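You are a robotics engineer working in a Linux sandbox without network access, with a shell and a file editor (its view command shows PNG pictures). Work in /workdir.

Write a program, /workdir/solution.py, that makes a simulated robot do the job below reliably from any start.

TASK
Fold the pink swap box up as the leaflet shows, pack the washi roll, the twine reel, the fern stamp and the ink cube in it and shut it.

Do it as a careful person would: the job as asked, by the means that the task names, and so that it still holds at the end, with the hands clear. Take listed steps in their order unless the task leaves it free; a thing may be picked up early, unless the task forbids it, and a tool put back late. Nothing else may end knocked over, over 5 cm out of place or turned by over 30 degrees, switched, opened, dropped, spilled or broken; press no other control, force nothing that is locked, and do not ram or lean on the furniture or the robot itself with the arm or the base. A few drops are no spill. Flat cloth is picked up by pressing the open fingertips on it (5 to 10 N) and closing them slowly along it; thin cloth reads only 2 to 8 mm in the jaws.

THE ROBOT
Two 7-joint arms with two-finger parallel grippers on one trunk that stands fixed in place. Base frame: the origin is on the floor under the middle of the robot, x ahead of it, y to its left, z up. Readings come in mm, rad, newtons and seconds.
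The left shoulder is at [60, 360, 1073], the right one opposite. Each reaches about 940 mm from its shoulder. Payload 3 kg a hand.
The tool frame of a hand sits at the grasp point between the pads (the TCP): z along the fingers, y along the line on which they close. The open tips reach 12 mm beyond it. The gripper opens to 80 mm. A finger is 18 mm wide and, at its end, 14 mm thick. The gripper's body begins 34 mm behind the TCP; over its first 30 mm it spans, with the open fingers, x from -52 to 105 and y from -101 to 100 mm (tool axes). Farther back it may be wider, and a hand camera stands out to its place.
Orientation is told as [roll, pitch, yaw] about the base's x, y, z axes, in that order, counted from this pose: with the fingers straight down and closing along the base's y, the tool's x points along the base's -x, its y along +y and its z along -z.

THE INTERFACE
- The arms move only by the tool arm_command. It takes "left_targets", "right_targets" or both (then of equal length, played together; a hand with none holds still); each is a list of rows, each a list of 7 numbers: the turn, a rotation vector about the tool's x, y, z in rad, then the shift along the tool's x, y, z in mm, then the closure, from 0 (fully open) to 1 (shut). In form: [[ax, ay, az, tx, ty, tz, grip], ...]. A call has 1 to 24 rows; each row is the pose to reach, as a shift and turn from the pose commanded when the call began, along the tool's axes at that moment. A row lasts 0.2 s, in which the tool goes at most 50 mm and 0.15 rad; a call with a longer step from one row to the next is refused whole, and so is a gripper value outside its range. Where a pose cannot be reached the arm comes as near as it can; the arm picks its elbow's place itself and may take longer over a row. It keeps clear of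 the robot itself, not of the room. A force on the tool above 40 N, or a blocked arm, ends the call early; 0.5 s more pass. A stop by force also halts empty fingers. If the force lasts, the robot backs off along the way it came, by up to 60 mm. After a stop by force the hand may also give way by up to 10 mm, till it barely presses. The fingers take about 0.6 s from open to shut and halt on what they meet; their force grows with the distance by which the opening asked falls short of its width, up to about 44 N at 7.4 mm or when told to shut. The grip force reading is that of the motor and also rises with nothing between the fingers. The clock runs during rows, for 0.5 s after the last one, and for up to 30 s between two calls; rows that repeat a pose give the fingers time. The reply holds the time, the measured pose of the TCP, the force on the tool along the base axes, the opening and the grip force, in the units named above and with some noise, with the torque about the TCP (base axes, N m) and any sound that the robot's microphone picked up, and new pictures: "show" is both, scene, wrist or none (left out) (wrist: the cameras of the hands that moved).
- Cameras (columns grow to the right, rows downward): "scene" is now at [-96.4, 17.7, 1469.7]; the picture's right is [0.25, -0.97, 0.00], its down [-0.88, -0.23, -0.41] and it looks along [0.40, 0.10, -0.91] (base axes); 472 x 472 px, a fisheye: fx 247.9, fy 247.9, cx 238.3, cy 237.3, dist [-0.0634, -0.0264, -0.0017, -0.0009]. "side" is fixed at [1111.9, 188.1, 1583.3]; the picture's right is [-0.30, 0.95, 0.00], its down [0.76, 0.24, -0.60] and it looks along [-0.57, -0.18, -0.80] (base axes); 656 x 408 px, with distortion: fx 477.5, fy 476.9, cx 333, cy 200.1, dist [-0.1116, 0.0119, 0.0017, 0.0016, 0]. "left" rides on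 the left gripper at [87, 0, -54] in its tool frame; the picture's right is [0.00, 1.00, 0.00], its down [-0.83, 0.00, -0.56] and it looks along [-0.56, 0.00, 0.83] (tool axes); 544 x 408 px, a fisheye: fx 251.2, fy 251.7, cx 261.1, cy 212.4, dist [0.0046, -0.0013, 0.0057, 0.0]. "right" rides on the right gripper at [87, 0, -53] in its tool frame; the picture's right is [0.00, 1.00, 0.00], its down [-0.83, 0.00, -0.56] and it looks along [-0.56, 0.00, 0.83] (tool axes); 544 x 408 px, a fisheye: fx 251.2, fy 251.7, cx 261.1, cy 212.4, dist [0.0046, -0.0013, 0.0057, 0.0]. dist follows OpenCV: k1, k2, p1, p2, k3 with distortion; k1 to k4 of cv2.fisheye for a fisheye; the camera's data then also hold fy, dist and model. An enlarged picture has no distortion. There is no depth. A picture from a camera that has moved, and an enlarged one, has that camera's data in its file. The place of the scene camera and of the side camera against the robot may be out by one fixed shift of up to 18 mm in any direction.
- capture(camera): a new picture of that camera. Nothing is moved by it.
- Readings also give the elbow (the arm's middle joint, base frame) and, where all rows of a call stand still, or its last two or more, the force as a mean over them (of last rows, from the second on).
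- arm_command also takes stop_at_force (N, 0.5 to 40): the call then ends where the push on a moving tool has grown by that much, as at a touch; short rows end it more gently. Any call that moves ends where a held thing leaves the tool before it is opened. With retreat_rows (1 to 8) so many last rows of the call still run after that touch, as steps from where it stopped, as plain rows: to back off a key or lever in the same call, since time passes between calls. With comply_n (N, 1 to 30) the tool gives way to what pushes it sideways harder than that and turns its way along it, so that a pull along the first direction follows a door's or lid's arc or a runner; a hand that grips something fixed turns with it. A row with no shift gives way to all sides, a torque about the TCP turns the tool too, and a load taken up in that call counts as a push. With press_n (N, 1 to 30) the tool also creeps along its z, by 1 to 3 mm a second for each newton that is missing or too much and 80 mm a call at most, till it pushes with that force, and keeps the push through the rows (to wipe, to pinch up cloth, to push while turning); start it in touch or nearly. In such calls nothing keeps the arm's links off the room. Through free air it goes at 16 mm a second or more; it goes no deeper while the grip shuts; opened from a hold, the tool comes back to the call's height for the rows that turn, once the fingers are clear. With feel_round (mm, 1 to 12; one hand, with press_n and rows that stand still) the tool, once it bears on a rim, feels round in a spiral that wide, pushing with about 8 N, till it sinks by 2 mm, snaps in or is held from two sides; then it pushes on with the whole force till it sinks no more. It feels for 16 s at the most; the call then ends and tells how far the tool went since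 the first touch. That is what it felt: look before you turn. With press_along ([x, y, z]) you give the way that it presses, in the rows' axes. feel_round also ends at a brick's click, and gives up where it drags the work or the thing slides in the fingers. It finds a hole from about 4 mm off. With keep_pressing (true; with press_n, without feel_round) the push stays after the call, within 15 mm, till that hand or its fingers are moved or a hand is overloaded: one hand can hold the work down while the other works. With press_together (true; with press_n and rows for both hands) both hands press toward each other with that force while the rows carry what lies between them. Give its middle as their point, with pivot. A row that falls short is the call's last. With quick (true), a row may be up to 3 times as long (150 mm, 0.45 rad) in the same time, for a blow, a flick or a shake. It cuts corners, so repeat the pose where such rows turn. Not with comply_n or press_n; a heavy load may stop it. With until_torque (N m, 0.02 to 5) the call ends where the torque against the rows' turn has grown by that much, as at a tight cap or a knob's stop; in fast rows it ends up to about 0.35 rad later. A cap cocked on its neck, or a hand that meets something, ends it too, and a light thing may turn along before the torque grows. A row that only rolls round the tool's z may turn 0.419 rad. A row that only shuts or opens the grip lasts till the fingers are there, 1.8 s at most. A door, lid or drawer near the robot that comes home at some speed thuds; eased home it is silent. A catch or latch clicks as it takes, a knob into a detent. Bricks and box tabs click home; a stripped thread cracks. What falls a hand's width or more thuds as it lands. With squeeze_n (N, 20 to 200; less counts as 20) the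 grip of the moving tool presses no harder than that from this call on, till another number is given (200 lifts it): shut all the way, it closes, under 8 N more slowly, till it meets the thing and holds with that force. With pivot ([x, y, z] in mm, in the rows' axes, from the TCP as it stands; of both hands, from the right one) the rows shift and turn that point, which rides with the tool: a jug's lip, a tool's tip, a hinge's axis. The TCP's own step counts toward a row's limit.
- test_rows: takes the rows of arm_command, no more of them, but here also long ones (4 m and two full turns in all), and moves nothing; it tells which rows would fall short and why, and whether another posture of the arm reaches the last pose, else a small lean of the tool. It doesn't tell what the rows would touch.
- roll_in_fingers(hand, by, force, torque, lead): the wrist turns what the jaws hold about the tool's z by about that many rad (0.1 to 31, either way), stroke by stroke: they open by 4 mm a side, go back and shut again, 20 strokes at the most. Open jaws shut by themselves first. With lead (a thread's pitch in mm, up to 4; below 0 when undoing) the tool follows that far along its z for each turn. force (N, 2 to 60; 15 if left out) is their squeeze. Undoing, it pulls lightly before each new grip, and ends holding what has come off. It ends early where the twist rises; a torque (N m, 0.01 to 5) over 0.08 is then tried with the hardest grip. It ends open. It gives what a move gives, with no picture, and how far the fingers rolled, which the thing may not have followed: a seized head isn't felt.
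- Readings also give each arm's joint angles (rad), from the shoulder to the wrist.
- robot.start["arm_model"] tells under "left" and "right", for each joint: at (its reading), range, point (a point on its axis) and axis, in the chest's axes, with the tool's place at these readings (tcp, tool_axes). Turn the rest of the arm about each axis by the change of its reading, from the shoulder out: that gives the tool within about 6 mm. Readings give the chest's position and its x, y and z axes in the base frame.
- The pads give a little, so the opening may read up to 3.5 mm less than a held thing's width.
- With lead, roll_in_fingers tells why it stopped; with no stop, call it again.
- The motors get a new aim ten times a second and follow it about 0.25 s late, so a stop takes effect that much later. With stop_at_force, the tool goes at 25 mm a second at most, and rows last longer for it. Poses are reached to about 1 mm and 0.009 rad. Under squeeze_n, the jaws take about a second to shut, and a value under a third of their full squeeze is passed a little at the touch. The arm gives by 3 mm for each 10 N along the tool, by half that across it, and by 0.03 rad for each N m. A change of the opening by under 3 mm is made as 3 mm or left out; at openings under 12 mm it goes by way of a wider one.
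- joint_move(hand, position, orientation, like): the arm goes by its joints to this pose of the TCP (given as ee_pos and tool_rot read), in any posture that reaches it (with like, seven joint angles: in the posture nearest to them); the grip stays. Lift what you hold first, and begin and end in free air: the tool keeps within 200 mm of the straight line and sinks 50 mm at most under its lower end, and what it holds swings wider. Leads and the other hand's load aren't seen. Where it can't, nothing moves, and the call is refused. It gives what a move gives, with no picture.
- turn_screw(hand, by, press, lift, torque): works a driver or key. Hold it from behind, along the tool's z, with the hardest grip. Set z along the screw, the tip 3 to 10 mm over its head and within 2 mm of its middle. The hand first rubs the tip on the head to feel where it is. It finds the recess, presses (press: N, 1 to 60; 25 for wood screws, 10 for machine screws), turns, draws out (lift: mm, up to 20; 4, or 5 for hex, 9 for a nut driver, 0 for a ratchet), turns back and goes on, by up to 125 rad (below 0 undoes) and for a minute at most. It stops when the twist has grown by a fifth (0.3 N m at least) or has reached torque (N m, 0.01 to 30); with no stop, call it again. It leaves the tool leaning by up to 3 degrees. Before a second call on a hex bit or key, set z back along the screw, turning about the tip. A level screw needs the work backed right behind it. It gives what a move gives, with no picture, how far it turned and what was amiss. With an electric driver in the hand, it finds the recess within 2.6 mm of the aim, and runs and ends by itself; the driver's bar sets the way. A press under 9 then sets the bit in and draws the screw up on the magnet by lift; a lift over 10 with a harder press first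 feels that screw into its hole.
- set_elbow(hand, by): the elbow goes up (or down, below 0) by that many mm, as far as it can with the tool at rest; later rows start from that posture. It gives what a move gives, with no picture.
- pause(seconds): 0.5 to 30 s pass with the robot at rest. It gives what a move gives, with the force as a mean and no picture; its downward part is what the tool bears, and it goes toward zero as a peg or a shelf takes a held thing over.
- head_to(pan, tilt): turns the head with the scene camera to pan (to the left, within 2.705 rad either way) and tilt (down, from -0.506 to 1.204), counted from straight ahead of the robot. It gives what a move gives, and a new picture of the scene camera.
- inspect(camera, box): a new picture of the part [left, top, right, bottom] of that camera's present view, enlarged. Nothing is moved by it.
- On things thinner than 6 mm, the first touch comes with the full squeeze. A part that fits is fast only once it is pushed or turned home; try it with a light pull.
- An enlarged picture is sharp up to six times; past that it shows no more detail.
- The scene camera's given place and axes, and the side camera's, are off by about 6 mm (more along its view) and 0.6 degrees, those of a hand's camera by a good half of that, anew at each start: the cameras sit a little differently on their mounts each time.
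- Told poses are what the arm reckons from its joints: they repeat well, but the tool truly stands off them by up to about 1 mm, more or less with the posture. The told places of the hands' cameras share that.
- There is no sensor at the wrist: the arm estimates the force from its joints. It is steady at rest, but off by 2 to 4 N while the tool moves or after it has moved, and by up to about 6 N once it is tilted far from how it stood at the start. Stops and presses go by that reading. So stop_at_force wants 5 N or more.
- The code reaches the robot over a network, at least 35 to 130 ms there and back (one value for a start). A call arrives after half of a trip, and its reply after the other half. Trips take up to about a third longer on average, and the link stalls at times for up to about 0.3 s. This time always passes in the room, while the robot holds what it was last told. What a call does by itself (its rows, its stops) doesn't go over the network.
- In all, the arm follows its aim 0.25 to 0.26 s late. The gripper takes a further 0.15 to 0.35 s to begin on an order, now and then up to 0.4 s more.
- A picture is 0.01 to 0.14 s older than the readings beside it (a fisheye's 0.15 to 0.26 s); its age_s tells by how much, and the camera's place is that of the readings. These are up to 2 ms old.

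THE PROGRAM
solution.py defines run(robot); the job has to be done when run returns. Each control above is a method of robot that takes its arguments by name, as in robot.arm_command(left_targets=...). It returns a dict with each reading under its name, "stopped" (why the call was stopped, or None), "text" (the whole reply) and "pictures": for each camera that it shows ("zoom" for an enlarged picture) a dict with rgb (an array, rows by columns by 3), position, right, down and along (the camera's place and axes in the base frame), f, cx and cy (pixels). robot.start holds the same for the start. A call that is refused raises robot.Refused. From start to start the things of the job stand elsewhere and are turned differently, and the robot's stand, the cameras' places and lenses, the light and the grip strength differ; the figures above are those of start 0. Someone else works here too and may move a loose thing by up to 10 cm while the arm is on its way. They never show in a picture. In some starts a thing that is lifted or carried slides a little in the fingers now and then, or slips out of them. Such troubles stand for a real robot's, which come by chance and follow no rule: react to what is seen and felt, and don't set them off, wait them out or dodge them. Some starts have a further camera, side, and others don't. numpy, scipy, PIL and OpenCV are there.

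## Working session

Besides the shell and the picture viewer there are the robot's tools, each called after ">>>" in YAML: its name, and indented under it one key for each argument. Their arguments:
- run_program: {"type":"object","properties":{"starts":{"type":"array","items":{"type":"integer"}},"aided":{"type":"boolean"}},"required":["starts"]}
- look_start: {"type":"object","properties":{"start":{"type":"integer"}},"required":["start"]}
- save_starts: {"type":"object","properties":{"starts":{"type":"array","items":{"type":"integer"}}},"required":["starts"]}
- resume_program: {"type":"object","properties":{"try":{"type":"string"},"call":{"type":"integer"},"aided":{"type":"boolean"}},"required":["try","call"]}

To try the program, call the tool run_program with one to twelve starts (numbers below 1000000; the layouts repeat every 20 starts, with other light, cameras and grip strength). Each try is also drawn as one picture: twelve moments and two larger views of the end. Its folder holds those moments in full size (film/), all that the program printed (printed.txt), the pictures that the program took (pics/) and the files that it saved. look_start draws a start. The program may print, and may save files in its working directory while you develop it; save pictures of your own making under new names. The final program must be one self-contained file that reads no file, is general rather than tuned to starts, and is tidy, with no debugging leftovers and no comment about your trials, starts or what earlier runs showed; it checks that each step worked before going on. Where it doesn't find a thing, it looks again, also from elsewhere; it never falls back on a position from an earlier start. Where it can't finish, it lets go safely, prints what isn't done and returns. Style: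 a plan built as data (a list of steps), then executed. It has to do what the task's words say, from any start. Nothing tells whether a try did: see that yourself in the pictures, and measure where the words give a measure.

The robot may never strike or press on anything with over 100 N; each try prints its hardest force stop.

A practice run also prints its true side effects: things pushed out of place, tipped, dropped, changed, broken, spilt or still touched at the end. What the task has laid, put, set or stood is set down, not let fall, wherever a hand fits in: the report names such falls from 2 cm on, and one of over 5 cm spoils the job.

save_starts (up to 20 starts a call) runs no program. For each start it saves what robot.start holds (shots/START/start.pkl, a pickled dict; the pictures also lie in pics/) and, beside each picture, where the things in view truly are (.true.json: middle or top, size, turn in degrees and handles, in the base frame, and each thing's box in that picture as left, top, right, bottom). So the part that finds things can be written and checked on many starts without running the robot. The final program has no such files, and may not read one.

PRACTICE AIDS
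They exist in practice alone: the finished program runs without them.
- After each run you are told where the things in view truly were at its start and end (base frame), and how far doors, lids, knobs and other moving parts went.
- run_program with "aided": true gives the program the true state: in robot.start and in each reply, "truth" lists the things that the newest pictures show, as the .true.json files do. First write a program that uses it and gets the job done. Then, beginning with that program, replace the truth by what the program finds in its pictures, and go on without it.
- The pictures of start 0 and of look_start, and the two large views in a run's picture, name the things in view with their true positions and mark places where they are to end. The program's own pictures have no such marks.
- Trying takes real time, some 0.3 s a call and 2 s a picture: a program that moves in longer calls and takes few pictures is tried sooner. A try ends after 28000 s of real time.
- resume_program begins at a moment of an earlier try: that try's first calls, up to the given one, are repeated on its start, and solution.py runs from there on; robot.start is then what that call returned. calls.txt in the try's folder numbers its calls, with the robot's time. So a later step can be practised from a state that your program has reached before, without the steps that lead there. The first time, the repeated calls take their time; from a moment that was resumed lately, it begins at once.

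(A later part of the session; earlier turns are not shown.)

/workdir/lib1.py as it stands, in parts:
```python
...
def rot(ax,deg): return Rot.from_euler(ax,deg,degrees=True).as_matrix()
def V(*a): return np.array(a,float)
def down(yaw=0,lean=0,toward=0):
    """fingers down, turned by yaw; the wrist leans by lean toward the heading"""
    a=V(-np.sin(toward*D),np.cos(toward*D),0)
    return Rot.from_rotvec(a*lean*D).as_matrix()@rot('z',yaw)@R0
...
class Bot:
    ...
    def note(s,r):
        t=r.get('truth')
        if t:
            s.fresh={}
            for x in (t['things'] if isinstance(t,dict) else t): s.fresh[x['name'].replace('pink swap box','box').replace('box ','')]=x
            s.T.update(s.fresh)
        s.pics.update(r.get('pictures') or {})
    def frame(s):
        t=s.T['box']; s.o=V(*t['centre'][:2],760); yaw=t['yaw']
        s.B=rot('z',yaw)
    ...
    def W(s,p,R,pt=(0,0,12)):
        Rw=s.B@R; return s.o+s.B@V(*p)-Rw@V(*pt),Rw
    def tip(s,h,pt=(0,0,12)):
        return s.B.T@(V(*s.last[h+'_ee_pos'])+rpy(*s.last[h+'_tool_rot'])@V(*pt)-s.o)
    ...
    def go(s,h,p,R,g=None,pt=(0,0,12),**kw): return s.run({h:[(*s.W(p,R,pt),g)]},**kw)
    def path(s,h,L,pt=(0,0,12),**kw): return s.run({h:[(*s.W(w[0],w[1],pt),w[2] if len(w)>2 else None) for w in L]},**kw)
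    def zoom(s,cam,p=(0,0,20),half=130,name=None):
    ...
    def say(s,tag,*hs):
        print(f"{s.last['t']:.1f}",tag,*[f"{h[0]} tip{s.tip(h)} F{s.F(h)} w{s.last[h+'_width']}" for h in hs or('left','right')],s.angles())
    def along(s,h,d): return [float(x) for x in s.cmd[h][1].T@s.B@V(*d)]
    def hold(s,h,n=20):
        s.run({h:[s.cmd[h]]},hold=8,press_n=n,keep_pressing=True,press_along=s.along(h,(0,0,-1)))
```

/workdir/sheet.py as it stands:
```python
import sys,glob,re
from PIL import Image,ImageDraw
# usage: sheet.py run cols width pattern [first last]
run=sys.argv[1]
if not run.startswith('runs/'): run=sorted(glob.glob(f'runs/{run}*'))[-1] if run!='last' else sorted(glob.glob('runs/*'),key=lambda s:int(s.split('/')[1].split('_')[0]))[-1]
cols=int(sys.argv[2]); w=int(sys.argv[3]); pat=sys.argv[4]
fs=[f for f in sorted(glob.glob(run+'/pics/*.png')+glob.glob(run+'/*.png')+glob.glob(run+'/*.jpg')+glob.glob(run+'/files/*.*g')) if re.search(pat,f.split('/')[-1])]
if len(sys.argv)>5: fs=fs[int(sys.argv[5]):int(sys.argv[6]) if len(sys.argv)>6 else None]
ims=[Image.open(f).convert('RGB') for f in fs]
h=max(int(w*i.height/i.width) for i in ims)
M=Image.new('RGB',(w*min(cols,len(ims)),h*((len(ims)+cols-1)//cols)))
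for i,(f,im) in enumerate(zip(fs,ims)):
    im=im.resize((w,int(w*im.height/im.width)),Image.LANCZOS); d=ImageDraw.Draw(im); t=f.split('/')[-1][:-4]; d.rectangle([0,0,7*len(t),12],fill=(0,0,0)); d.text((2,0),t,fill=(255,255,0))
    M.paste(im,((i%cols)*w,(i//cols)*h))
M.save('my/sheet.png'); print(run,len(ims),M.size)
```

View /workdir/my/table.png

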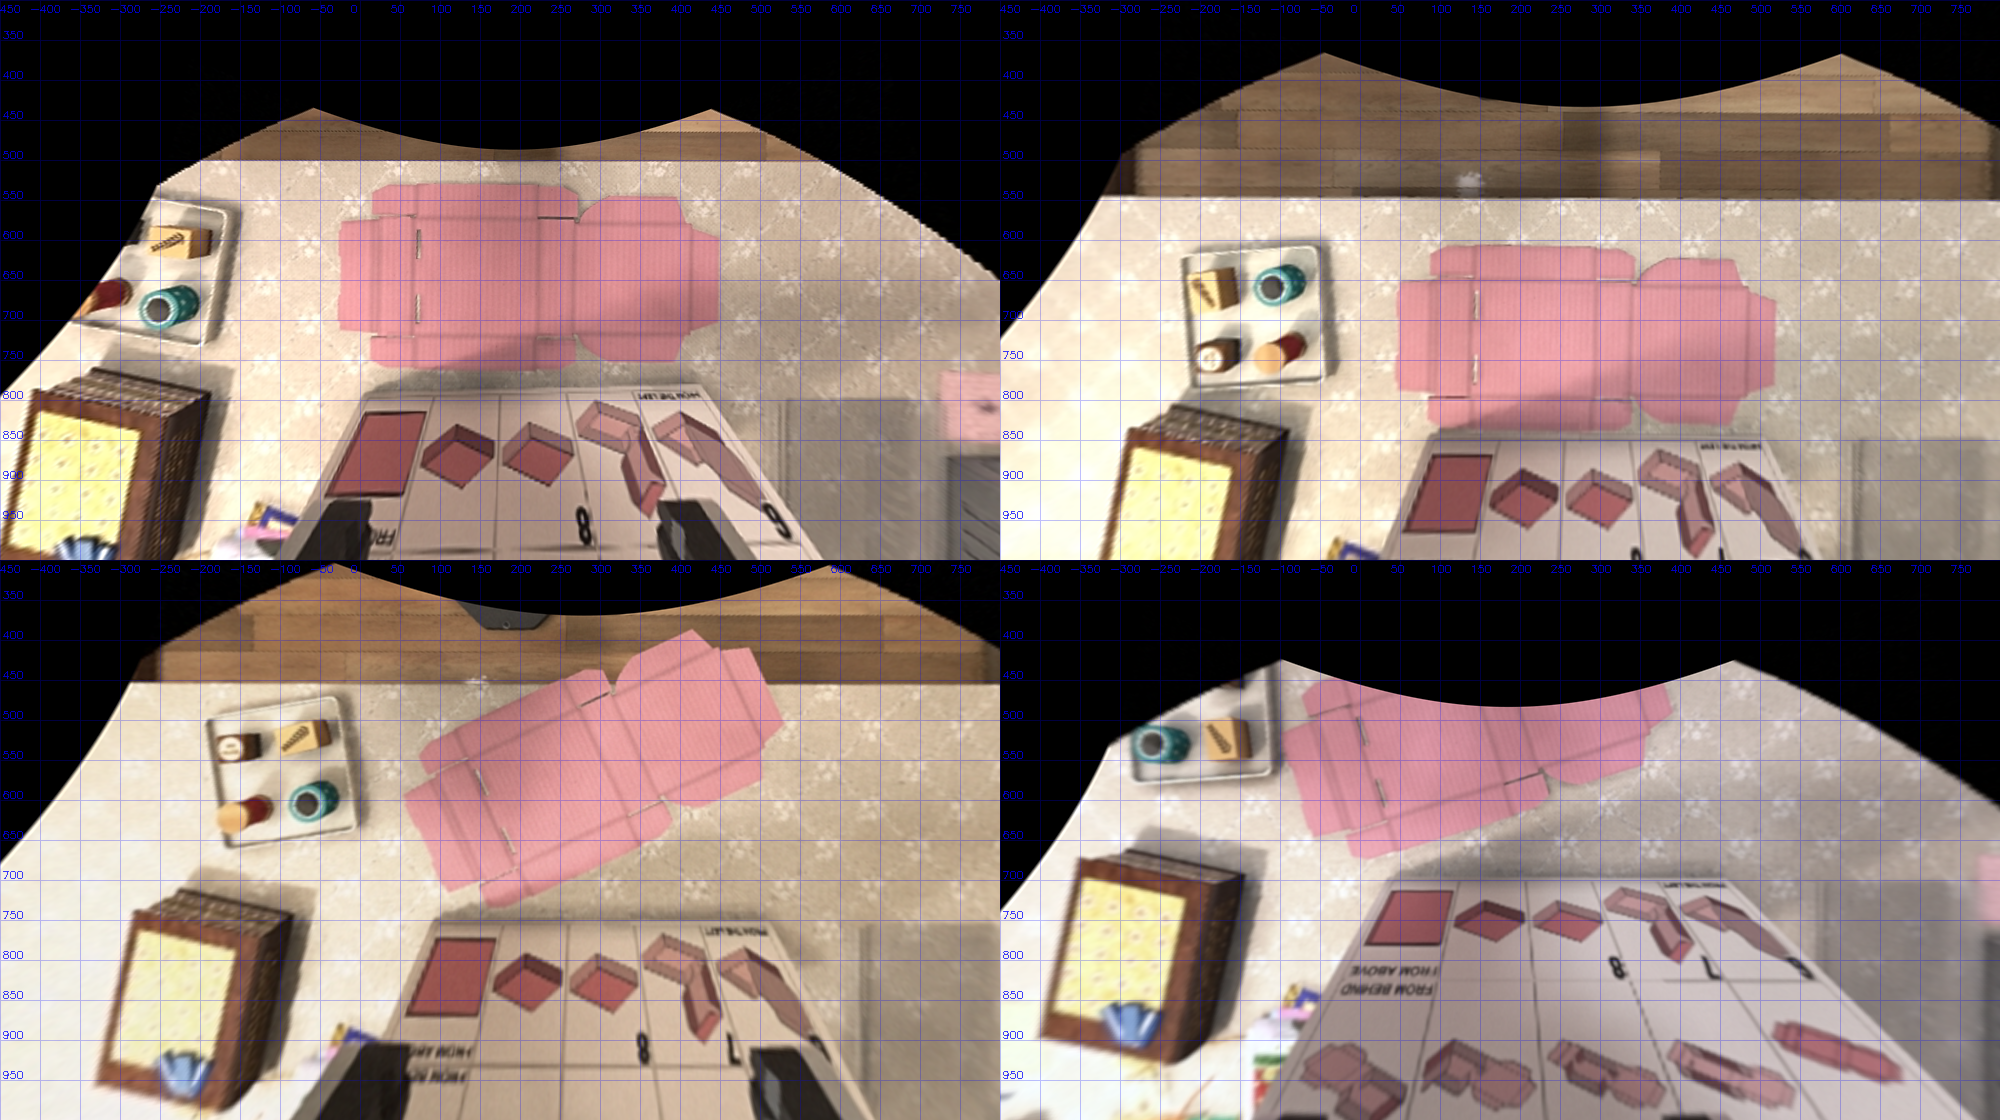

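```bash
cd /workdir; cat lib1.py > solution.py; cat >> solution.py <<'EOF'
def run(robot):
    b=Bot(robot); b.frame()
    b.go('left',(-80,0,150),down(-90),g=0.05)
    w=76; lean=-2
    R=down(-90,lean,0)
    b.go('left',(-120,0,6),R,pt=(0,-w/2,12))
    b.zoom('side')
    b.go('left',(-120,0,-3),R,pt=(0,-w/2,12),step=1,stop_at_force=6); b.say('touch','left')
    b.run({'left':[b.cmd['left']]},hold=8,press_n=25); b.say('press','left')
    def st(phi,w,extra=0):
        f=phi*D; ex=-74-42*np.cos(f); h=42*np.sin(f)
        th=np.arcsin((h-2.8+extra)/(w+13.3))/D
        return ((ex,0,h+extra),down(-90,th,0),1-w/80),(0,-w/2,12)
    for phi,w in ((0,72),(0,68),(0,64),(2,64),(4,61),(7,61),(10,58),(15,58),(20,55),(30,52),(40,49)):
        (p,R,g),pt=st(phi,w)
        dz=b.tip('left',(0,80*(1-b.grip['left'])/2+6,12))[2]-2.8
        b.go('left',V(*p),R,g=g,pt=pt,astep=0.02,hold=3,press_n=25,press_along=b.along('left',(0,0,-1))); b.say(f'phi{phi} w{w} outer{b.tip("left",pt)} {b.last["left_wrist_torque"]} {b.last["left_grasp_force"]}','left')
        if b.last['stopped'] or (phi>=15 and b.T['left side']['now']<3): break
    b.zoom('side'); b.say('pic')
    b.zoom('left',(-90,0,10),60)
EOF
```

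```text
(no output)
```

>>> run_program:
  starts: [0]
  aided: true

```text
start 0: the program ran to its end; ended at 12 s after 10 calls; force stops 1, the hardest at 40 N; side effects: none; picture: runs/011_start0/film.png
truly, at the start (base frame, mm): pink swap box middle [646.0, 144.0, 761.0], turned -1.0 degrees; washi roll middle [679.0, -223.0, 774.0], turned -100.0 degrees; pink swap box inside top [646.0, 146.0, 763.0], turned -1.0 degrees; twine reel middle [665.0, -301.0, 779.0], turned -100.0 degrees; fern stamp middle [601.0, -209.0, 775.0], turned -96.0 degrees; ink cube middle [587.0, -287.0, 774.0], turned -105.0 degrees; pink swap box back wall middle [647.0, 245.0, 761.0], turned to -0.0 degrees (shut 90.0, open 0.0); box leaflet middle [855.0, 217.0, 883.0], turned -89.0 degrees; pink swap box right side middle [742.0, 143.0, 761.0], turned to 0.0 degrees (shut 90.0, open 0.0); pink swap box left side middle [551.0, 145.0, 761.0], turned to 0.0 degrees (shut 90.0, open 0.0); pink swap box right back ear middle [743.0, 243.0, 761.0], turned to 0.0 degrees (shut 90.0, open 0.0); pink swap box left back ear middle [552.0, 245.0, 761.0], turned to 0.0 degrees (shut 90.0, open 0.0); pink swap box front wall middle [645.0, 43.0, 761.0], turned to -0.0 degrees (shut 90.0, open 0.0); pink swap box lid middle [648.0, 340.0, 761.0], turned to 0.0 degrees (shut 90.0, open 0.0); pink swap box wall top middle [645.0, 19.0, 761.0], turned to 0.0 degrees (shut 90.0, open 0.0); pink swap box right lid wing middle [734.0, 342.0, 761.0], turned to 0.0 degrees (shut 90.0, open 0.0)
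truly, at the end (base frame, mm): pink swap box middle [652.0, 144.0, 762.0], turned 0.0 degrees; washi roll middle [679.0, -223.0, 774.0], turned -100.0 degrees; pink swap box inside top [652.0, 146.0, 763.0], turned 0.0 degrees; twine reel middle [665.0, -301.0, 779.0], turned -100.0 degrees; fern stamp middle [601.0, -209.0, 775.0], turned -96.0 degrees; ink cube middle [587.0, -287.0, 774.0], turned -105.0 degrees; pink swap box left side middle [557.0, 144.0, 762.0], turned to 0.2 degrees (shut 90.0, open 0.0); pink swap box left back ear middle [557.0, 244.0, 762.0], turned to 0.1 degrees (shut 90.0, open 0.0); pink swap box left front ear middle [556.0, 41.0, 762.0], turned to 0.0 degrees (shut 90.0, open 0.0); pink swap box back wall middle [653.0, 245.0, 762.0], turned to -0.0 degrees (shut 90.0, open 0.0); pink swap box front wall middle [652.0, 43.0, 762.0], turned to 0.0 degrees (shut 90.0, open 0.0); pink swap box wall top middle [652.0, 18.0, 762.0], turned to -0.0 degrees (shut 90.0, open 0.0); pink swap box inner wall middle [652.0, -6.0, 762.0], turned to -0.0 degrees (shut 90.0, open 0.0); pink swap box right side middle [748.0, 144.0, 762.0], turned to 0.0 degrees (shut 90.0, open 0.0); pink swap box left lid wing middle [567.0, 343.0, 761.0], turned to 0.0 degrees (shut 90.0, open 0.0); pink swap box right back ear middle [748.0, 244.0, 762.0], turned to 0.1 degrees (shut 90.0, open 0.0)
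truly, parts that move: pink swap box back wall turns from 90 (shut) to 0 (open) degrees: -0 at the start, -0 to -0 on the way, -0 at the end; pink swap box right side turns from 90 (shut) to 0 (open) degrees: 0 at the start, 0 to 0 on the way, 0 at the end; pink swap box left side turns from 90 (shut) to 0 (open) degrees: 0 at the start, 0 to 0.2 on the way, 0.2 at the end; pink swap box right back ear turns from 90 (shut) to 0 (open) degrees: 0 at the start, 0 to 0.1 on the way, 0.1 at the end; pink swap box left back ear turns from 90 (shut) to 0 (open) degrees: 0 at the start, 0 to 0.1 on the way, 0.1 at the end; pink swap box front wall turns from 90 (shut) to 0 (open) degrees: -0 at the start, -0 to -0 on the way, 0 at the end; pink swap box lid turns from 90 (shut) to 0 (open) degrees: 0 at the start, 0 to 0 on the way, 0 at the end; pink swap box wall top turns from 90 (shut) to 0 (open) degrees: 0 at the start, 0 to 0 on the way, -0 at the end
   STOP stopped in row 9 (left hand): the force on the tool changed by as much as was asked; the c
7.2 touch l tip[-82.    0.1   2. ] F[0.9 0.5 0.9] w77.0  | box [646.0, 144.0, 762.0] -1.0 tilt 0
9.5 press l tip[-81.9   0.1   1.7] F[-7.2  4.3 24. ] w77.0  | box [646.0, 144.0, 761.0] -1.0 tilt 0
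10.9 phi0 w72 outer[-116.4   -0.5    0.8] [0.05, 0.44, -0.01] 4.0 l tip[-80.4  -0.5   1.9] F[-10.9   3.4  24.2] w73.1  | box [646.0, 144.0, 761.0] -1.0 tilt 0
   >> ['stops so far: 1, the hardest at 40 N']
   STOP stopped in row 3 (left hand): the force on the tool passed its limit at 40 N (the readings
11.9 phi0 w68 outer[-113.1   -0.5    0.7] [-0.07, 0.05, -0.02] 0.0 l tip[-79.1  -0.5   2. ] F[ 0.1 -0.1  0.3] w68.0  | box [652.0, 144.0, 762.0] 0.0 tilt 0
11.9 pic l tip[-79.1  -0.5   2. ] F[ 0.1 -0.1  0.3] w68.0 r tip[-179.2 -438.2  268.4] F[-1.3 -0.   1.1] w79.9  | box [652.0, 144.0, 762.0] 0.0 tilt 0
```

```bash
cd /workdir; cat lib1.py > solution.py; cat >> solution.py <<'EOF'
def run(robot):
    b=Bot(robot); b.frame()
    b.go('left',(-80,120,250),down(-90),g=0)
    H=down(-90,35,-90)
    b.go('right',(0,-100,150),H,g=1)
    b.go('right',(0,-65,12),H)
    b.go('right',(0,-65,-2),H,step=2,stop_at_force=6); b.say('touch')
    b.hold('right',25); b.say('press')
    R=down(-90,3.5,180); pt=(0,-40,12)
    b.go('left',(-120,60,100),R,pt=pt)
    b.go('left',(-120,60,6),R,pt=pt)
    b.zoom('side',half=180)
    b.go('left',(-120,60,-3),R,pt=pt,step=1,stop_at_force=6); b.say(f'touch {b.tip("left",pt)}','left')
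    z0=b.tip('left',pt)[2]
    b.go('left',(-118,60,z0-0.2),R,pt=pt)
    for x in (-114,-110,-107,-104):
        b.go('left',(x,60,z0-0.2),R,pt=pt,step=1,hold=2); b.say(f'push {b.tip("left",pt)}')
    for z in (1,2,3,4,6,9,12,16,20):
        b.go('left',(-104+z*z/84,60,z0+z),R,pt=pt,step=1,hold=2); b.say(f'lift {b.tip("left",pt)}')
        if z>5 and b.T['left side']['now']<3: break
    b.zoom('side',half=180); b.say('pic')
EOF
```

```text
(no output)
```

>>> run_program:
  starts: [0]
  aided: true

```text
start 0: the program ran to its end; ended at 31 s after 20 calls; force stops 0; side effects: swap box is still touched; picture: runs/012_start0/film.png
truly, at the start (base frame, mm): pink swap box middle [646.0, 144.0, 761.0], turned -1.0 degrees; washi roll middle [679.0, -223.0, 774.0], turned -100.0 degrees; pink swap box inside top [646.0, 146.0, 763.0], turned -1.0 degrees; twine reel middle [665.0, -301.0, 779.0], turned -100.0 degrees; fern stamp middle [601.0, -209.0, 775.0], turned -96.0 degrees; ink cube middle [587.0, -287.0, 774.0], turned -105.0 degrees; pink swap box back wall middle [647.0, 245.0, 761.0], turned to -0.0 degrees (shut 90.0, open 0.0); box leaflet middle [855.0, 217.0, 883.0], turned -89.0 degrees; pink swap box right side middle [742.0, 143.0, 761.0], turned to 0.0 degrees (shut 90.0, open 0.0); pink swap box left side middle [551.0, 145.0, 761.0], turned to 0.0 degrees (shut 90.0, open 0.0); pink swap box right back ear middle [743.0, 243.0, 761.0], turned to 0.0 degrees (shut 90.0, open 0.0); pink swap box left back ear middle [552.0, 245.0, 761.0], turned to 0.0 degrees (shut 90.0, open 0.0); pink swap box front wall middle [645.0, 43.0, 761.0], turned to -0.0 degrees (shut 90.0, open 0.0); pink swap box lid middle [648.0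, 340.0, 761.0], turned to 0.0 degrees (shut 90.0, open 0.0); pink swap box wall top middle [645.0, 19.0, 761.0], turned to 0.0 degrees (shut 90.0, open 0.0); pink swap box right lid wing middle [734.0, 342.0, 761.0], turned to 0.0 degrees (shut 90.0, open 0.0)
truly, at the end (base frame, mm): pink swap box middle [654.0, 143.0, 762.0], turned -3.0 degrees; washi roll middle [679.0, -223.0, 774.0], turned -100.0 degrees; pink swap box inside top [654.0, 145.0, 763.0], turned -3.0 degrees; twine reel middle [665.0, -301.0, 779.0], turned -100.0 degrees; fern stamp middle [601.0, -209.0, 775.0], turned -96.0 degrees; ink cube middle [587.0, -287.0, 774.0], turned -105.0 degrees; pink swap box front wall middle [649.0, 43.0, 762.0], turned to 0.1 degrees (shut 90.0, open 0.0); pink swap box left back ear middle [565.0, 249.0, 762.0], turned to 0.0 degrees (shut 90.0, open 0.0); pink swap box wall top middle [647.0, 18.0, 762.0], turned to -0.0 degrees (shut 90.0, open 0.0); pink swap box left side middle [559.0, 149.0, 762.0], turned to 0.9 degrees (shut 90.0, open 0.0); pink swap box inner wall middle [646.0, -6.0, 762.0], turned to -0.0 degrees (shut 90.0, open 0.0); pink swap box back wall middle [660.0, 244.0, 762.0], turned to -0.0 degrees (shut 90.0, open 0.0); pink swap box right front ear middle [744.0, 35.0, 762.0], turned to 0.1 degrees (shut 90.0, open 0.0); pink swap box left front ear middle [553.0, 46.0, 762.0], turned to 0.0 degrees (shut 90.0, open 0.0); pink swap box right side middle [750.0, 138.0, 762.0], turned to 0.0 degrees (shut 90.0, open 0.0); pink swap box left lid wing middle [580.0, 347.0, 762.0], turned to 0.0 degrees (shut 90.0, open 0.0)
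truly, parts that move: pink swap box back wall turns from 90 (shut) to 0 (open) degrees: -0 at the start, -0.1 to -0 on the way, -0 at the end; pink swap box right side turns from 90 (shut) to 0 (open) degrees: 0 at the start, 0 to 0 on the way, 0 at the end; pink swap box left side turns from 90 (shut) to 0 (open) degrees: 0 at the start, 0 to 3.7 on the way, 0.9 at the end; pink swap box right back ear turns from 90 (shut) to 0 (open) degrees: 0 at the start, 0 to 0 on the way, 0 at the end; pink swap box left back ear turns from 90 (shut) to 0 (open) degrees: 0 at the start, 0 to 0 on the way, 0 at the end; pink swap box front wall turns from 90 (shut) to 0 (open) degrees: -0 at the start, -0 to 0.1 on the way, 0.1 at the end; pink swap box lid turns from 90 (shut) to 0 (open) degrees: 0 at the start, 0 to 0 on the way, 0 at the end; pink swap box wall top turns from 90 (shut) to 0 (open) degrees: 0 at the start, 0 to 0 on the way, -0 at the end
   STOP stopped in row 5 (right hand): the force on the tool changed by as much as was asked; the 
9.3 touch l tip[-79.8 120.1 250.2] F[ 0.6 -0.7 -0.5] w79.9 r tip[  0.8 -65.    8. ] F[-0.7 -1.8  0.1] w0.0  | box [647.0, 144.0, 762.0] -1.0 tilt 0
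11.6 press l tip[-80.5 120.  250.6] F[ 0.5 -0.8 -0.6] w79.9 r tip[  1.4 -64.5   7.6] F[-7.7 -5.  24.1] w0.0  | box [647.0, 145.0, 762.0] -1.0 tilt 0
   STOP stopped in row 9 (left hand): the force on the tool changed by as much as was asked; the c
16.6 touch [-120.3   59.5    1.3] l tip[-80.3  59.7   3.6] F[0.5 0.2 0.5] w79.9  | box [647.0, 145.0, 762.0] -1.0 tilt 0
19.2 push [-114.8   60.8    1. ] l tip[-74.9  60.7   3.2] F[-4.   1.   0.3] w79.9 r tip[  1.9 -64.2   7.6] F[-5.9 -4.  25. ] w0.0  | box [648.0, 145.0, 762.0] -1.0 tilt 0
20.9 push [-111.9   61.5    1.1] l tip[-72.   61.3   3.2] F[-6.7  3.1  0.9] w79.9 r tip[  3.  -64.5   7.5] F[-4.1 -3.3 24.2] w0.0  | box [650.0, 145.0, 761.0] -1.0 tilt 0
22.5 push [-109.6   61.8    1. ] l tip[-69.7  61.5   2.9] F[-9.4  3.3  2.3] w79.9 r tip[  3.8 -64.8   7.6] F[-2.5 -3.  23.8] w0.0  | box [652.0, 144.0, 761.0] -2.0 tilt 0
24.1 push [-107.5   62.2    1. ] l tip[-67.6  61.7   2.9] F[-12.    5.    4.2] w79.9 r tip[  4.5 -65.    7.6] F[-1.3 -2.7 25. ] w0.0  | box [653.0, 144.0, 762.0] -3.0 tilt 0
25.4 lift [-106.3   62.3    1.4] l tip[-66.3  61.9   3.5] F[-9.4  4.9  1.6] w79.9 r tip[  4.8 -65.2   7.6] F[-1.  -3.3 25. ] w0.0  | box [654.0, 144.0, 762.0] -3.0 tilt 0
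26.8 lift [-106.2   61.9    2. ] l tip[-66.3  61.7   4.4] F[-7.4  2.9 -0.2] w79.9 r tip[  4.9 -65.2   7.6] F[-0.8 -3.4 24.9] w0.0 Lside=1.2 | box [654.0, 144.0, 762.0] -3.0 tilt 0
28.1 lift [-106.    61.8    3.2] l tip[-66.1  61.6   5.6] F[-5.7  3.5 -1.1] w79.9 r tip[  4.9 -65.3   7.6] F[-0.8 -3.3 25.1] w0.0 Lside=2.6 | box [654.0, 143.0, 762.0] -3.0 tilt 0
29.5 lift [-105.8   61.8    4.2] l tip[-65.9  61.6   6.6] F[-6.4  3.3 -1.9] w79.9 r tip[  5.  -65.3   7.6] F[-0.7 -3.5 25.1] w0.0 Lside=3.7 | box [654.0, 143.0, 762.0] -3.0 tilt 0
31.1 lift [-103.5   60.2    6.9] l tip[-63.6  60.1   9.5] F[-0.1  0.8 -1.3] w79.9 r tip[  5.  -65.3   7.6] F[-0.7 -3.3 25. ] w0.0 Lside=0.9 | box [654.0, 143.0, 762.0] -3.0 tilt 0
31.1 pic l tip[-63.6  60.1   9.5] F[-0.1  0.8 -1.3] w79.9 r tip[  5.  -65.3   7.6] F[-0.7 -3.3 25. ] w0.0 Lside=0.9 | box [654.0, 143.0, 762.0] -3.0 tilt 0
```

```bash
cd /workdir; cat lib1.py > solution.py; cat >> solution.py <<'EOF'
def run(robot):
    b=Bot(robot); b.frame()
    b.go('left',(-80,0,150),down(-90),g=0)
    w=80; lean=-1.8
    R=down(-90,lean,0)
    b.go('left',(-120,0,6),R,pt=(0,-w/2,12))
    b.zoom('side')
    b.go('left',(-120,0,-3),R,pt=(0,-w/2,12),step=1,stop_at_force=6); b.say('touch','left')
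    b.run({'left':[b.cmd['left']]},hold=8,press_n=22); b.say('press','left')
    p0=b.tip('left',(0,0,12)); depth=0
    def rep(t): b.say(f'{t} outer{b.tip("left",(0,-b.last["left_width"]/2,12))} {b.last["left_wrist_torque"]} {b.last["left_grasp_force"]}','left')
    kw=lambda:dict(press_n=22,press_along=b.along('left',(0,0,-1)))
    b.run({'left':[(*b.cmd['left'],1-70/80)]},hold=3,**kw()); rep('close')
    def roll(L,**k):
        c=b.tip('left',(0,b.last['left_width']/2+8,12)); w0=b.last['left_width']
        b.run({'left':[(*b.W(c+V(-(w0-w)*0.6,0,0),down(-90,th,0),(0,w/2+8,12)),1-w/80) for th,w in L]},**kw(),**k)
    roll([(-1,66),(0,66),(1.5,63),(3,63),(5,60),(7,60),(9,57),(11,57)],hold=2); rep('roll')
    if b.T['left side']['now']>5:
        roll([(13,54),(16,51),(19,48),(22,45),(24,42)],hold=2); rep('roll')
        roll([(24,w) for w in range(39,5,-3)],hold=2); rep('roll')
    b.zoom('side'); b.say('pic')
    b.zoom('left',(-90,0,10),60)
EOF
```

```text
(no output)
```

>>> run_program:
  starts: [0]
  aided: true

```text
start 0: the program ran to its end; ended at 13 s after 10 calls; force stops 1, the hardest at 40 N; side effects: swap box is still touched; picture: runs/013_start0/film.png
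truly, at the start (base frame, mm): pink swap box middle [646.0, 144.0, 761.0], turned -1.0 degrees; washi roll middle [679.0, -223.0, 774.0], turned -100.0 degrees; pink swap box inside top [646.0, 146.0, 763.0], turned -1.0 degrees; twine reel middle [665.0, -301.0, 779.0], turned -100.0 degrees; fern stamp middle [601.0, -209.0, 775.0], turned -96.0 degrees; ink cube middle [587.0, -287.0, 774.0], turned -105.0 degrees; pink swap box back wall middle [647.0, 245.0, 761.0], turned to -0.0 degrees (shut 90.0, open 0.0); box leaflet middle [855.0, 217.0, 883.0], turned -89.0 degrees; pink swap box right side middle [742.0, 143.0, 761.0], turned to 0.0 degrees (shut 90.0, open 0.0); pink swap box left side middle [551.0, 145.0, 761.0], turned to 0.0 degrees (shut 90.0, open 0.0); pink swap box right back ear middle [743.0, 243.0, 761.0], turned to 0.0 degrees (shut 90.0, open 0.0); pink swap box left back ear middle [552.0, 245.0, 761.0], turned to 0.0 degrees (shut 90.0, open 0.0); pink swap box front wall middle [645.0, 43.0, 761.0], turned to -0.0 degrees (shut 90.0, open 0.0); pink swap box lid middle [648.0, 340.0, 761.0], turned to 0.0 degrees (shut 90.0, open 0.0); pink swap box wall top middle [645.0, 19.0, 761.0], turned to 0.0 degrees (shut 90.0, open 0.0); pink swap box right lid wing middle [734.0, 342.0, 761.0], turned to 0.0 degrees (shut 90.0, open 0.0)
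truly, at the end (base frame, mm): pink swap box middle [654.0, 144.0, 762.0], turned 0.0 degrees; washi roll middle [679.0, -223.0, 774.0], turned -100.0 degrees; pink swap box inside top [654.0, 146.0, 763.0], turned 0.0 degrees; twine reel middle [665.0, -301.0, 779.0], turned -100.0 degrees; fern stamp middle [601.0, -209.0, 775.0], turned -96.0 degrees; ink cube middle [587.0, -287.0, 774.0], turned -105.0 degrees; pink swap box left side middle [558.0, 144.0, 762.0], turned to 0.9 degrees (shut 90.0, open 0.0); pink swap box left back ear middle [559.0, 245.0, 762.0], turned to 0.0 degrees (shut 90.0, open 0.0); pink swap box left front ear middle [558.0, 42.0, 762.0], turned to 0.0 degrees (shut 90.0, open 0.0); pink swap box back wall middle [654.0, 245.0, 761.0], turned to -0.0 degrees (shut 90.0, open 0.0); pink swap box front wall middle [654.0, 44.0, 762.0], turned to 0.1 degrees (shut 90.0, open 0.0); pink swap box wall top middle [654.0, 19.0, 762.0], turned to -0.0 degrees (shut 90.0, open 0.0); pink swap box inner wall middle [654.0, -6.0, 762.0], turned to -0.0 degrees (shut 90.0, open 0.0); pink swap box right side middle [750.0, 144.0, 762.0], turned to 0.0 degrees (shut 90.0, open 0.0); pink swap box left lid wing middle [568.0, 344.0, 762.0], turned to 0.0 degrees (shut 90.0, open 0.0); pink swap box right back ear middle [749.0, 244.0, 762.0], turned to 0.1 degrees (shut 90.0, open 0.0)
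truly, parts that move: pink swap box back wall turns from 90 (shut) to 0 (open) degrees: -0 at the start, -0 to -0 on the way, -0 at the end; pink swap box right side turns from 90 (shut) to 0 (open) degrees: 0 at the start, 0 to 0 on the way, 0 at the end; pink swap box left side turns from 90 (shut) to 0 (open) degrees: 0 at the start, 0 to 0.9 on the way, 0.9 at the end; pink swap box right back ear turns from 90 (shut) to 0 (open) degrees: 0 at the start, 0 to 0.1 on the way, 0.1 at the end; pink swap box left back ear turns from 90 (shut) to 0 (open) degrees: 0 at the start, 0 to 0 on the way, 0 at the end; pink swap box front wall turns from 90 (shut) to 0 (open) degrees: -0 at the start, -0 to 0.1 on the way, 0.1 at the end; pink swap box lid turns from 90 (shut) to 0 (open) degrees: 0 at the start, 0 to 0 on the way, 0 at the end; pink swap box wall top turns from 90 (shut) to 0 (open) degrees: 0 at the start, 0 to 0 on the way, -0 at the end
   STOP stopped in row 9 (left hand): the force on the tool changed by as much as was asked; the c
7.1 touch l tip[-79.8   0.3   2. ] F[0.2 0.3 0. ] w79.9  | box [647.0, 144.0, 761.0] -1.0 tilt 0
9.4 press l tip[-79.6   0.2   1.7] F[-6.9  3.8 21.1] w79.9  | box [647.0, 144.0, 761.0] -1.0 tilt 0
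11.2 close outer[-113.6   -0.5    0.7] [-0.03, 0.35, 0.04] 4.2 l tip[-78.1  -0.4   1.8] F[-4.3  1.5 22. ] w70.9  | box [649.0, 144.0, 761.0] 0.0 tilt 0
   >> ['stops so far: 1, the hardest at 40 N']
   STOP stopped in row 4 (left hand): the force on the tool passed its limit at 40 N (the readings
12.4 roll outer[-111.5   -0.6    1.4] [0.09, 0.05, -0.07] 0.1 l tip[-78.6  -0.7   2.5] F[-0.6 -0.6  0.6] w65.9 Lside=0.9 | box [654.0, 144.0, 762.0] 0.0 tilt 0
12.4 pic l tip[-78.6  -0.7   2.5] F[-0.6 -0.6  0.6] w65.9 r tip[-179.3 -438.3  268.4] F[-0.8  0.9  0.2] w79.9 Lside=0.9 | box [654.0, 144.0, 761.0] 0.0 tilt 0
```

```bash
cd /workdir; cat >> lib1.py <<'EOF'
    def frame(s,look=None):
        if look: s.note(s.r.capture(camera=look))
        M={'back wall':(0,79),'front wall':(0,-79),'left side':(-74,0.5),'right side':(74,0.5)}
        F=s.fresh if 'box' in s.fresh else s.T
        A=[(0,0)];Bp=[F['box']['centre'][:2]]
        for k,v in M.items():
            if k in F: A.append(v);Bp.append(F[k]['pivot'][:2])
        A=V(*A);Bp=V(*Bp); a=A-A.mean(0); c=Bp-Bp.mean(0)
        y0=F['box']['yaw']*D
        yaw=np.arctan2((a[:,0]*c[:,1]-a[:,1]*c[:,0]).sum(),(a*c).sum()) if len(A)>1 else y0
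        yaw=np.clip(yaw,y0-.5*D,y0+.5*D)
        s.yaw=yaw/D; s.B=rot('z',s.yaw); s.o=V(*(Bp.mean(0)-s.B[:2,:2]@A.mean(0)),760)
    def press(s,h,p,R,n=20,g=None,pt=(0,0,12),keep=True):
        p=V(*p); s.go(h,p+V(0,0,6),R,g=g,pt=pt)
        s.go(h,p-V(0,0,5),R,pt=pt,step=2,stop_at_force=6)
        s.run({h:[s.cmd[h]]},hold=6,press_n=n,keep_pressing=keep,press_along=s.along(h,(0,0,-1)))
    def up(s,h,z,**k):
        p,R=s.cmd[h]; s.run({h:[(p+V(0,0,z),R)]},**k)
    def drag(s,h,goal,yaw,at=(0,20)):
        s.go(h,(*at,80),down(0),g=0)
        s.press(h,(*at,3),down(0),8,keep=False)
        p,R=s.cmd[h]; Q=rot('z',yaw-s.yaw); q=V(*goal,760)+Q@(p-s.o)
        s.run({h:[(q,Q@R)]},step=12,astep=0.04,hold=2,press_n=8)
        s.up(h,20,step=10)
EOF
cat > steps1.py <<'EOF'
EDGE=500
def place(b):
    b.frame(); b.zoom('side',half=230)
    for i in range(3):
        if np.hypot(*(b.o[:2]-(EDGE+50,170)))<2.5 and abs(b.yaw)<1: break
        b.drag('left',(EDGE+50,170),0); b.frame(); print('box',b.o,b.yaw)
    b.go('left',(0,150,200),down(0),g=1)
def right_side(b):
    H=down(-90,25,-90)
    b.go('right',(-30,-120,150),H,g=0.05)
    b.press('right',(-30,-55,6.5),H,10,keep=False); b.say('rocker')
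    Wk=down(0,25,0); pt=(9,0,10)
    b.go('left',(140,45,120),Wk,pt=pt); b.go('left',(128,45,10),Wk,pt=pt)
    p,R=b.cmd['right']; e=V(EDGE,0,760)
    def rock(a): Q=rot('y',-a); return (e+Q@(p-e),Q@R)
    b.run({'right':[rock(10)]},astep=0.04,hold=2); b.say('tilt'); b.zoom('side',half=200)
    b.go('left',(104,45,8),Wk,pt=pt,step=10); b.say('under')
    b.run({'right':[rock(0)]},astep=0.03,hold=2); b.say('flat')
    b.hold('right',25); b.say('hold')
    def at(a,r=30,off=1.4): 
        a=a*D; return (74+r*np.cos(a)+off*np.sin(a),45,1.4+r*np.sin(a)-off*np.cos(a))
    for A in ((20,30,40,50,60),(70,80,90),(100,110,120,128)):
        b.path('left',[(at(t),Wk) for t in A],pt=pt,hold=2); b.say(f'fold {A[-1]}')
    b.zoom('side',half=200)
    b.r.pause(seconds=10)
    b.path('left',[(at(t),Wk) for t in (110,90,70,50)]+[((125,45,40),Wk),((125,45,130),Wk)],pt=pt); b.say('off')
EOF
cat lib1.py steps1.py > solution.py; cat >> solution.py <<'EOF'
def run(robot):
    b=Bot(robot); place(b); right_side(b)
EOF
```

```text
(no output)
```

>>> run_program:
  starts: [0]
  aided: true

```text
start 0: the program ran to its end; ended at 65 s after 37 calls; force stops 0; side effects: swap box is still touched; swap box left side is still touched; picture: runs/014_start0/film.png
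truly, at the start (base frame, mm): pink swap box middle [646.0, 144.0, 761.0], turned -1.0 degrees; washi roll middle [679.0, -223.0, 774.0], turned -100.0 degrees; pink swap box inside top [646.0, 146.0, 763.0], turned -1.0 degrees; twine reel middle [665.0, -301.0, 779.0], turned -100.0 degrees; fern stamp middle [601.0, -209.0, 775.0], turned -96.0 degrees; ink cube middle [587.0, -287.0, 774.0], turned -105.0 degrees; pink swap box back wall middle [647.0, 245.0, 761.0], turned to -0.0 degrees (shut 90.0, open 0.0); box leaflet middle [855.0, 217.0, 883.0], turned -89.0 degrees; pink swap box right side middle [742.0, 143.0, 761.0], turned to 0.0 degrees (shut 90.0, open 0.0); pink swap box left side middle [551.0, 145.0, 761.0], turned to 0.0 degrees (shut 90.0, open 0.0); pink swap box right back ear middle [743.0, 243.0, 761.0], turned to 0.0 degrees (shut 90.0, open 0.0); pink swap box left back ear middle [552.0, 245.0, 761.0], turned to 0.0 degrees (shut 90.0, open 0.0); pink swap box front wall middle [645.0, 43.0, 761.0], turned to -0.0 degrees (shut 90.0, open 0.0); pink swap box lid middle [648.0, 340.0, 761.0], turned to 0.0 degrees (shut 90.0, open 0.0); pink swap box wall top middle [645.0, 19.0, 761.0], turned to 0.0 degrees (shut 90.0, open 0.0); pink swap box right lid wing middle [734.0, 342.0, 761.0], turned to 0.0 degrees (shut 90.0, open 0.0)
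truly, at the end (base frame, mm): pink swap box middle [552.0, 171.0, 761.0], turned 0.0 degrees; washi roll middle [679.0, -223.0, 774.0], turned -100.0 degrees; pink swap box inside top [552.0, 172.0, 763.0], turned 0.0 degrees; twine reel middle [665.0, -301.0, 779.0], turned -100.0 degrees; fern stamp middle [601.0, -209.0, 775.0], turned -96.0 degrees; ink cube middle [587.0, -287.0, 774.0], turned -105.0 degrees; pink swap box front wall middle [552.0, 70.0, 762.0], turned to 0.0 degrees (shut 90.0, open 0.0); pink swap box wall top middle [553.0, 45.0, 762.0], turned to 0.0 degrees (shut 90.0, open 0.0); pink swap box left front ear middle [457.0, 67.0, 761.0], turned to 0.0 degrees (shut 90.0, open 0.0); pink swap box left side middle [456.0, 170.0, 761.0], turned to -0.0 degrees (shut 90.0, open 0.0); pink swap box inner wall middle [553.0, 21.0, 762.0], turned to 0.0 degrees (shut 90.0, open 0.0); pink swap box right front ear middle [631.0, 68.0, 782.0], turned to 0.2 degrees (shut 90.0, open 0.0); pink swap box right side middle [631.0, 171.0, 783.0], turned to 77.4 degrees (shut 90.0, open 0.0); pink swap box right back ear middle [630.0, 271.0, 782.0], turned to 0.1 degrees (shut 90.0, open 0.0); box leaflet middle [855.0, 217.0, 883.0], turned -89.0 degrees; pink swap box back wall middle [551.0, 272.0, 762.0], turned to -0.0 degrees (shut 90.0, open 0.0)
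truly, parts that move: pink swap box back wall turns from 90 (shut) to 0 (open) degrees: -0 at the start, -1.2 to -0 on the way, -0 at the end; pink swap box right side turns from 90 (shut) to 0 (open) degrees: 0 at the start, 0 to 131 on the way, 77.4 at the end; pink swap box left side turns from 90 (shut) to 0 (open) degrees: 0 at the start, 0 to 0 on the way, -0 at the end; pink swap box right back ear turns from 90 (shut) to 0 (open) degrees: 0 at the start, 0 to 0.1 on the way, 0.1 at the end; pink swap box left back ear turns from 90 (shut) to 0 (open) degrees: 0 at the start, 0 to 0.1 on the way, 0.1 at the end; pink swap box front wall turns from 90 (shut) to 0 (open) degrees: -0 at the start, -0 to 6.2 on the way, 0 at the end; pink swap box lid turns from 90 (shut) to 0 (open) degrees: 0 at the start, 0 to 0 on the way, 0 at the end; pink swap box wall top turns from 90 (shut) to 0 (open) degrees: 0 at the start, 0 to 0 on the way, 0 at the end
   STOP stopped in row 6 (left hand): the force on the tool changed by as much as was asked; the c
   OFF left 6.0
box [574.  161.8 760. ] -0.7481229044660018
   OFF left 6.0
   OFF left 5.3
   STOP stopped in row 3 (left hand): the force on the tool changed by as much as was asked; the c
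   OFF left 5.3
box [557.  167.4 760. ] -0.5653147633533648
   OFF left 5.8
   OFF left 5.0
   STOP stopped in row 3 (left hand): the force on the tool changed by as much as was asked; the c
   OFF left 5.0
box [552.8 168.8 760. ] -0.5554831973775178
   OFF left 4.0
   STOP stopped in row 6 (right hand): the force on the tool changed by as much as was asked; the 
36.5 rocker l tip[ -1.7 150.4 196.3] F[ 0.7  0.6 -2.3] w0.0 r tip[-29.3 -55.1   6.5] F[-2.8 -4.3 11.2] w77.0  | box [553.0, 169.0, 761.0] -1.0 tilt 0
   OFF left 5.1
41.6 tilt l tip[133.7  47.3   4.1] F[-5.6  1.9  9.1] w0.0 r tip[-30.4 -54.8  10.5] F[ 0.2 -3.1  8.7] w77.0  | box [552.0, 169.0, 770.0] 0.0 tilt 10
   OFF left 4.7
42.8 under l tip[115.4  46.9   4.1] F[7.3 0.3 6.1] w0.0 r tip[-30.4 -54.8  10.4] F[ 0.2 -2.5  8.3] w77.0  | box [552.0, 169.0, 770.0] 0.0 tilt 10
45.0 flat l tip[115.2  46.9   4.1] F[8.6 0.8 7.5] w0.0 r tip[-29.5 -54.5   8.4] F[-6.1 -2.1 14.6] w76.7 backwall=-1.2 frontwall=6.2 Rfrontear=3.4 Rside=11.3 | box [551.0, 170.0, 771.0] 0.0 tilt 6
47.4 hold l tip[115.2  46.9   4.1] F[9.1 0.8 6.9] w0.0 r tip[-29.  -54.4   7.9] F[-7.4 -3.4 24.6] w76.7 backwall=-1.2 frontwall=4.7 Rfrontear=1.7 Rside=14.8 | box [552.0, 170.0, 769.0] 0.0 tilt 5
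   OFF left 5.2
49.3 fold 60 l tip[98.  48.7 17.4] F[ 5.1  1.6 -1.3] w0.0 r tip[-29.1 -53.9   6.2] F[-7.1 -3.8 25.6] w76.7 frontwall=1.1 Rfrontear=1.3 Rside=56.1 | box [552.0, 171.0, 762.0] 1.0 tilt 0
   OFF left 4.6
50.9 fold 90 l tip[83.1 47.3 21.8] F[ 6.7  0.7 -2.5] w0.0 r tip[-29.3 -53.6   6.2] F[-6.6 -3.2 25.2] w77.0 frontwall=1.1 Rfrontear=1.3 Rside=83.3 | box [551.0, 171.0, 762.0] 1.0 tilt 0
52.6 fold 128 l tip[64.9 46.9 17.4] F[ 6.4  1.5 -0.4] w0.0 r tip[-29.3 -53.6   6.2] F[-6.6 -3.1 25.1] w77.0 Rside=129.3 | box [551.0, 171.0, 761.0] 1.0 tilt 0
   OFF left 4.5
65.5 off l tip[131.1  46.9 120.5] F[ 0.1  0.4 -2.3] w0.0 r tip[-29.  -53.6   6.2] F[-5.8 -2.4 23.9] w77.0 Rside=77.4 | box [552.0, 171.0, 761.0] 0.0 tilt 0
```

```bash
cd /workdir; python3 sheet.py last 3 620 'zoom'
```

```text
runs/014_start0 3 (1860, 389)
```

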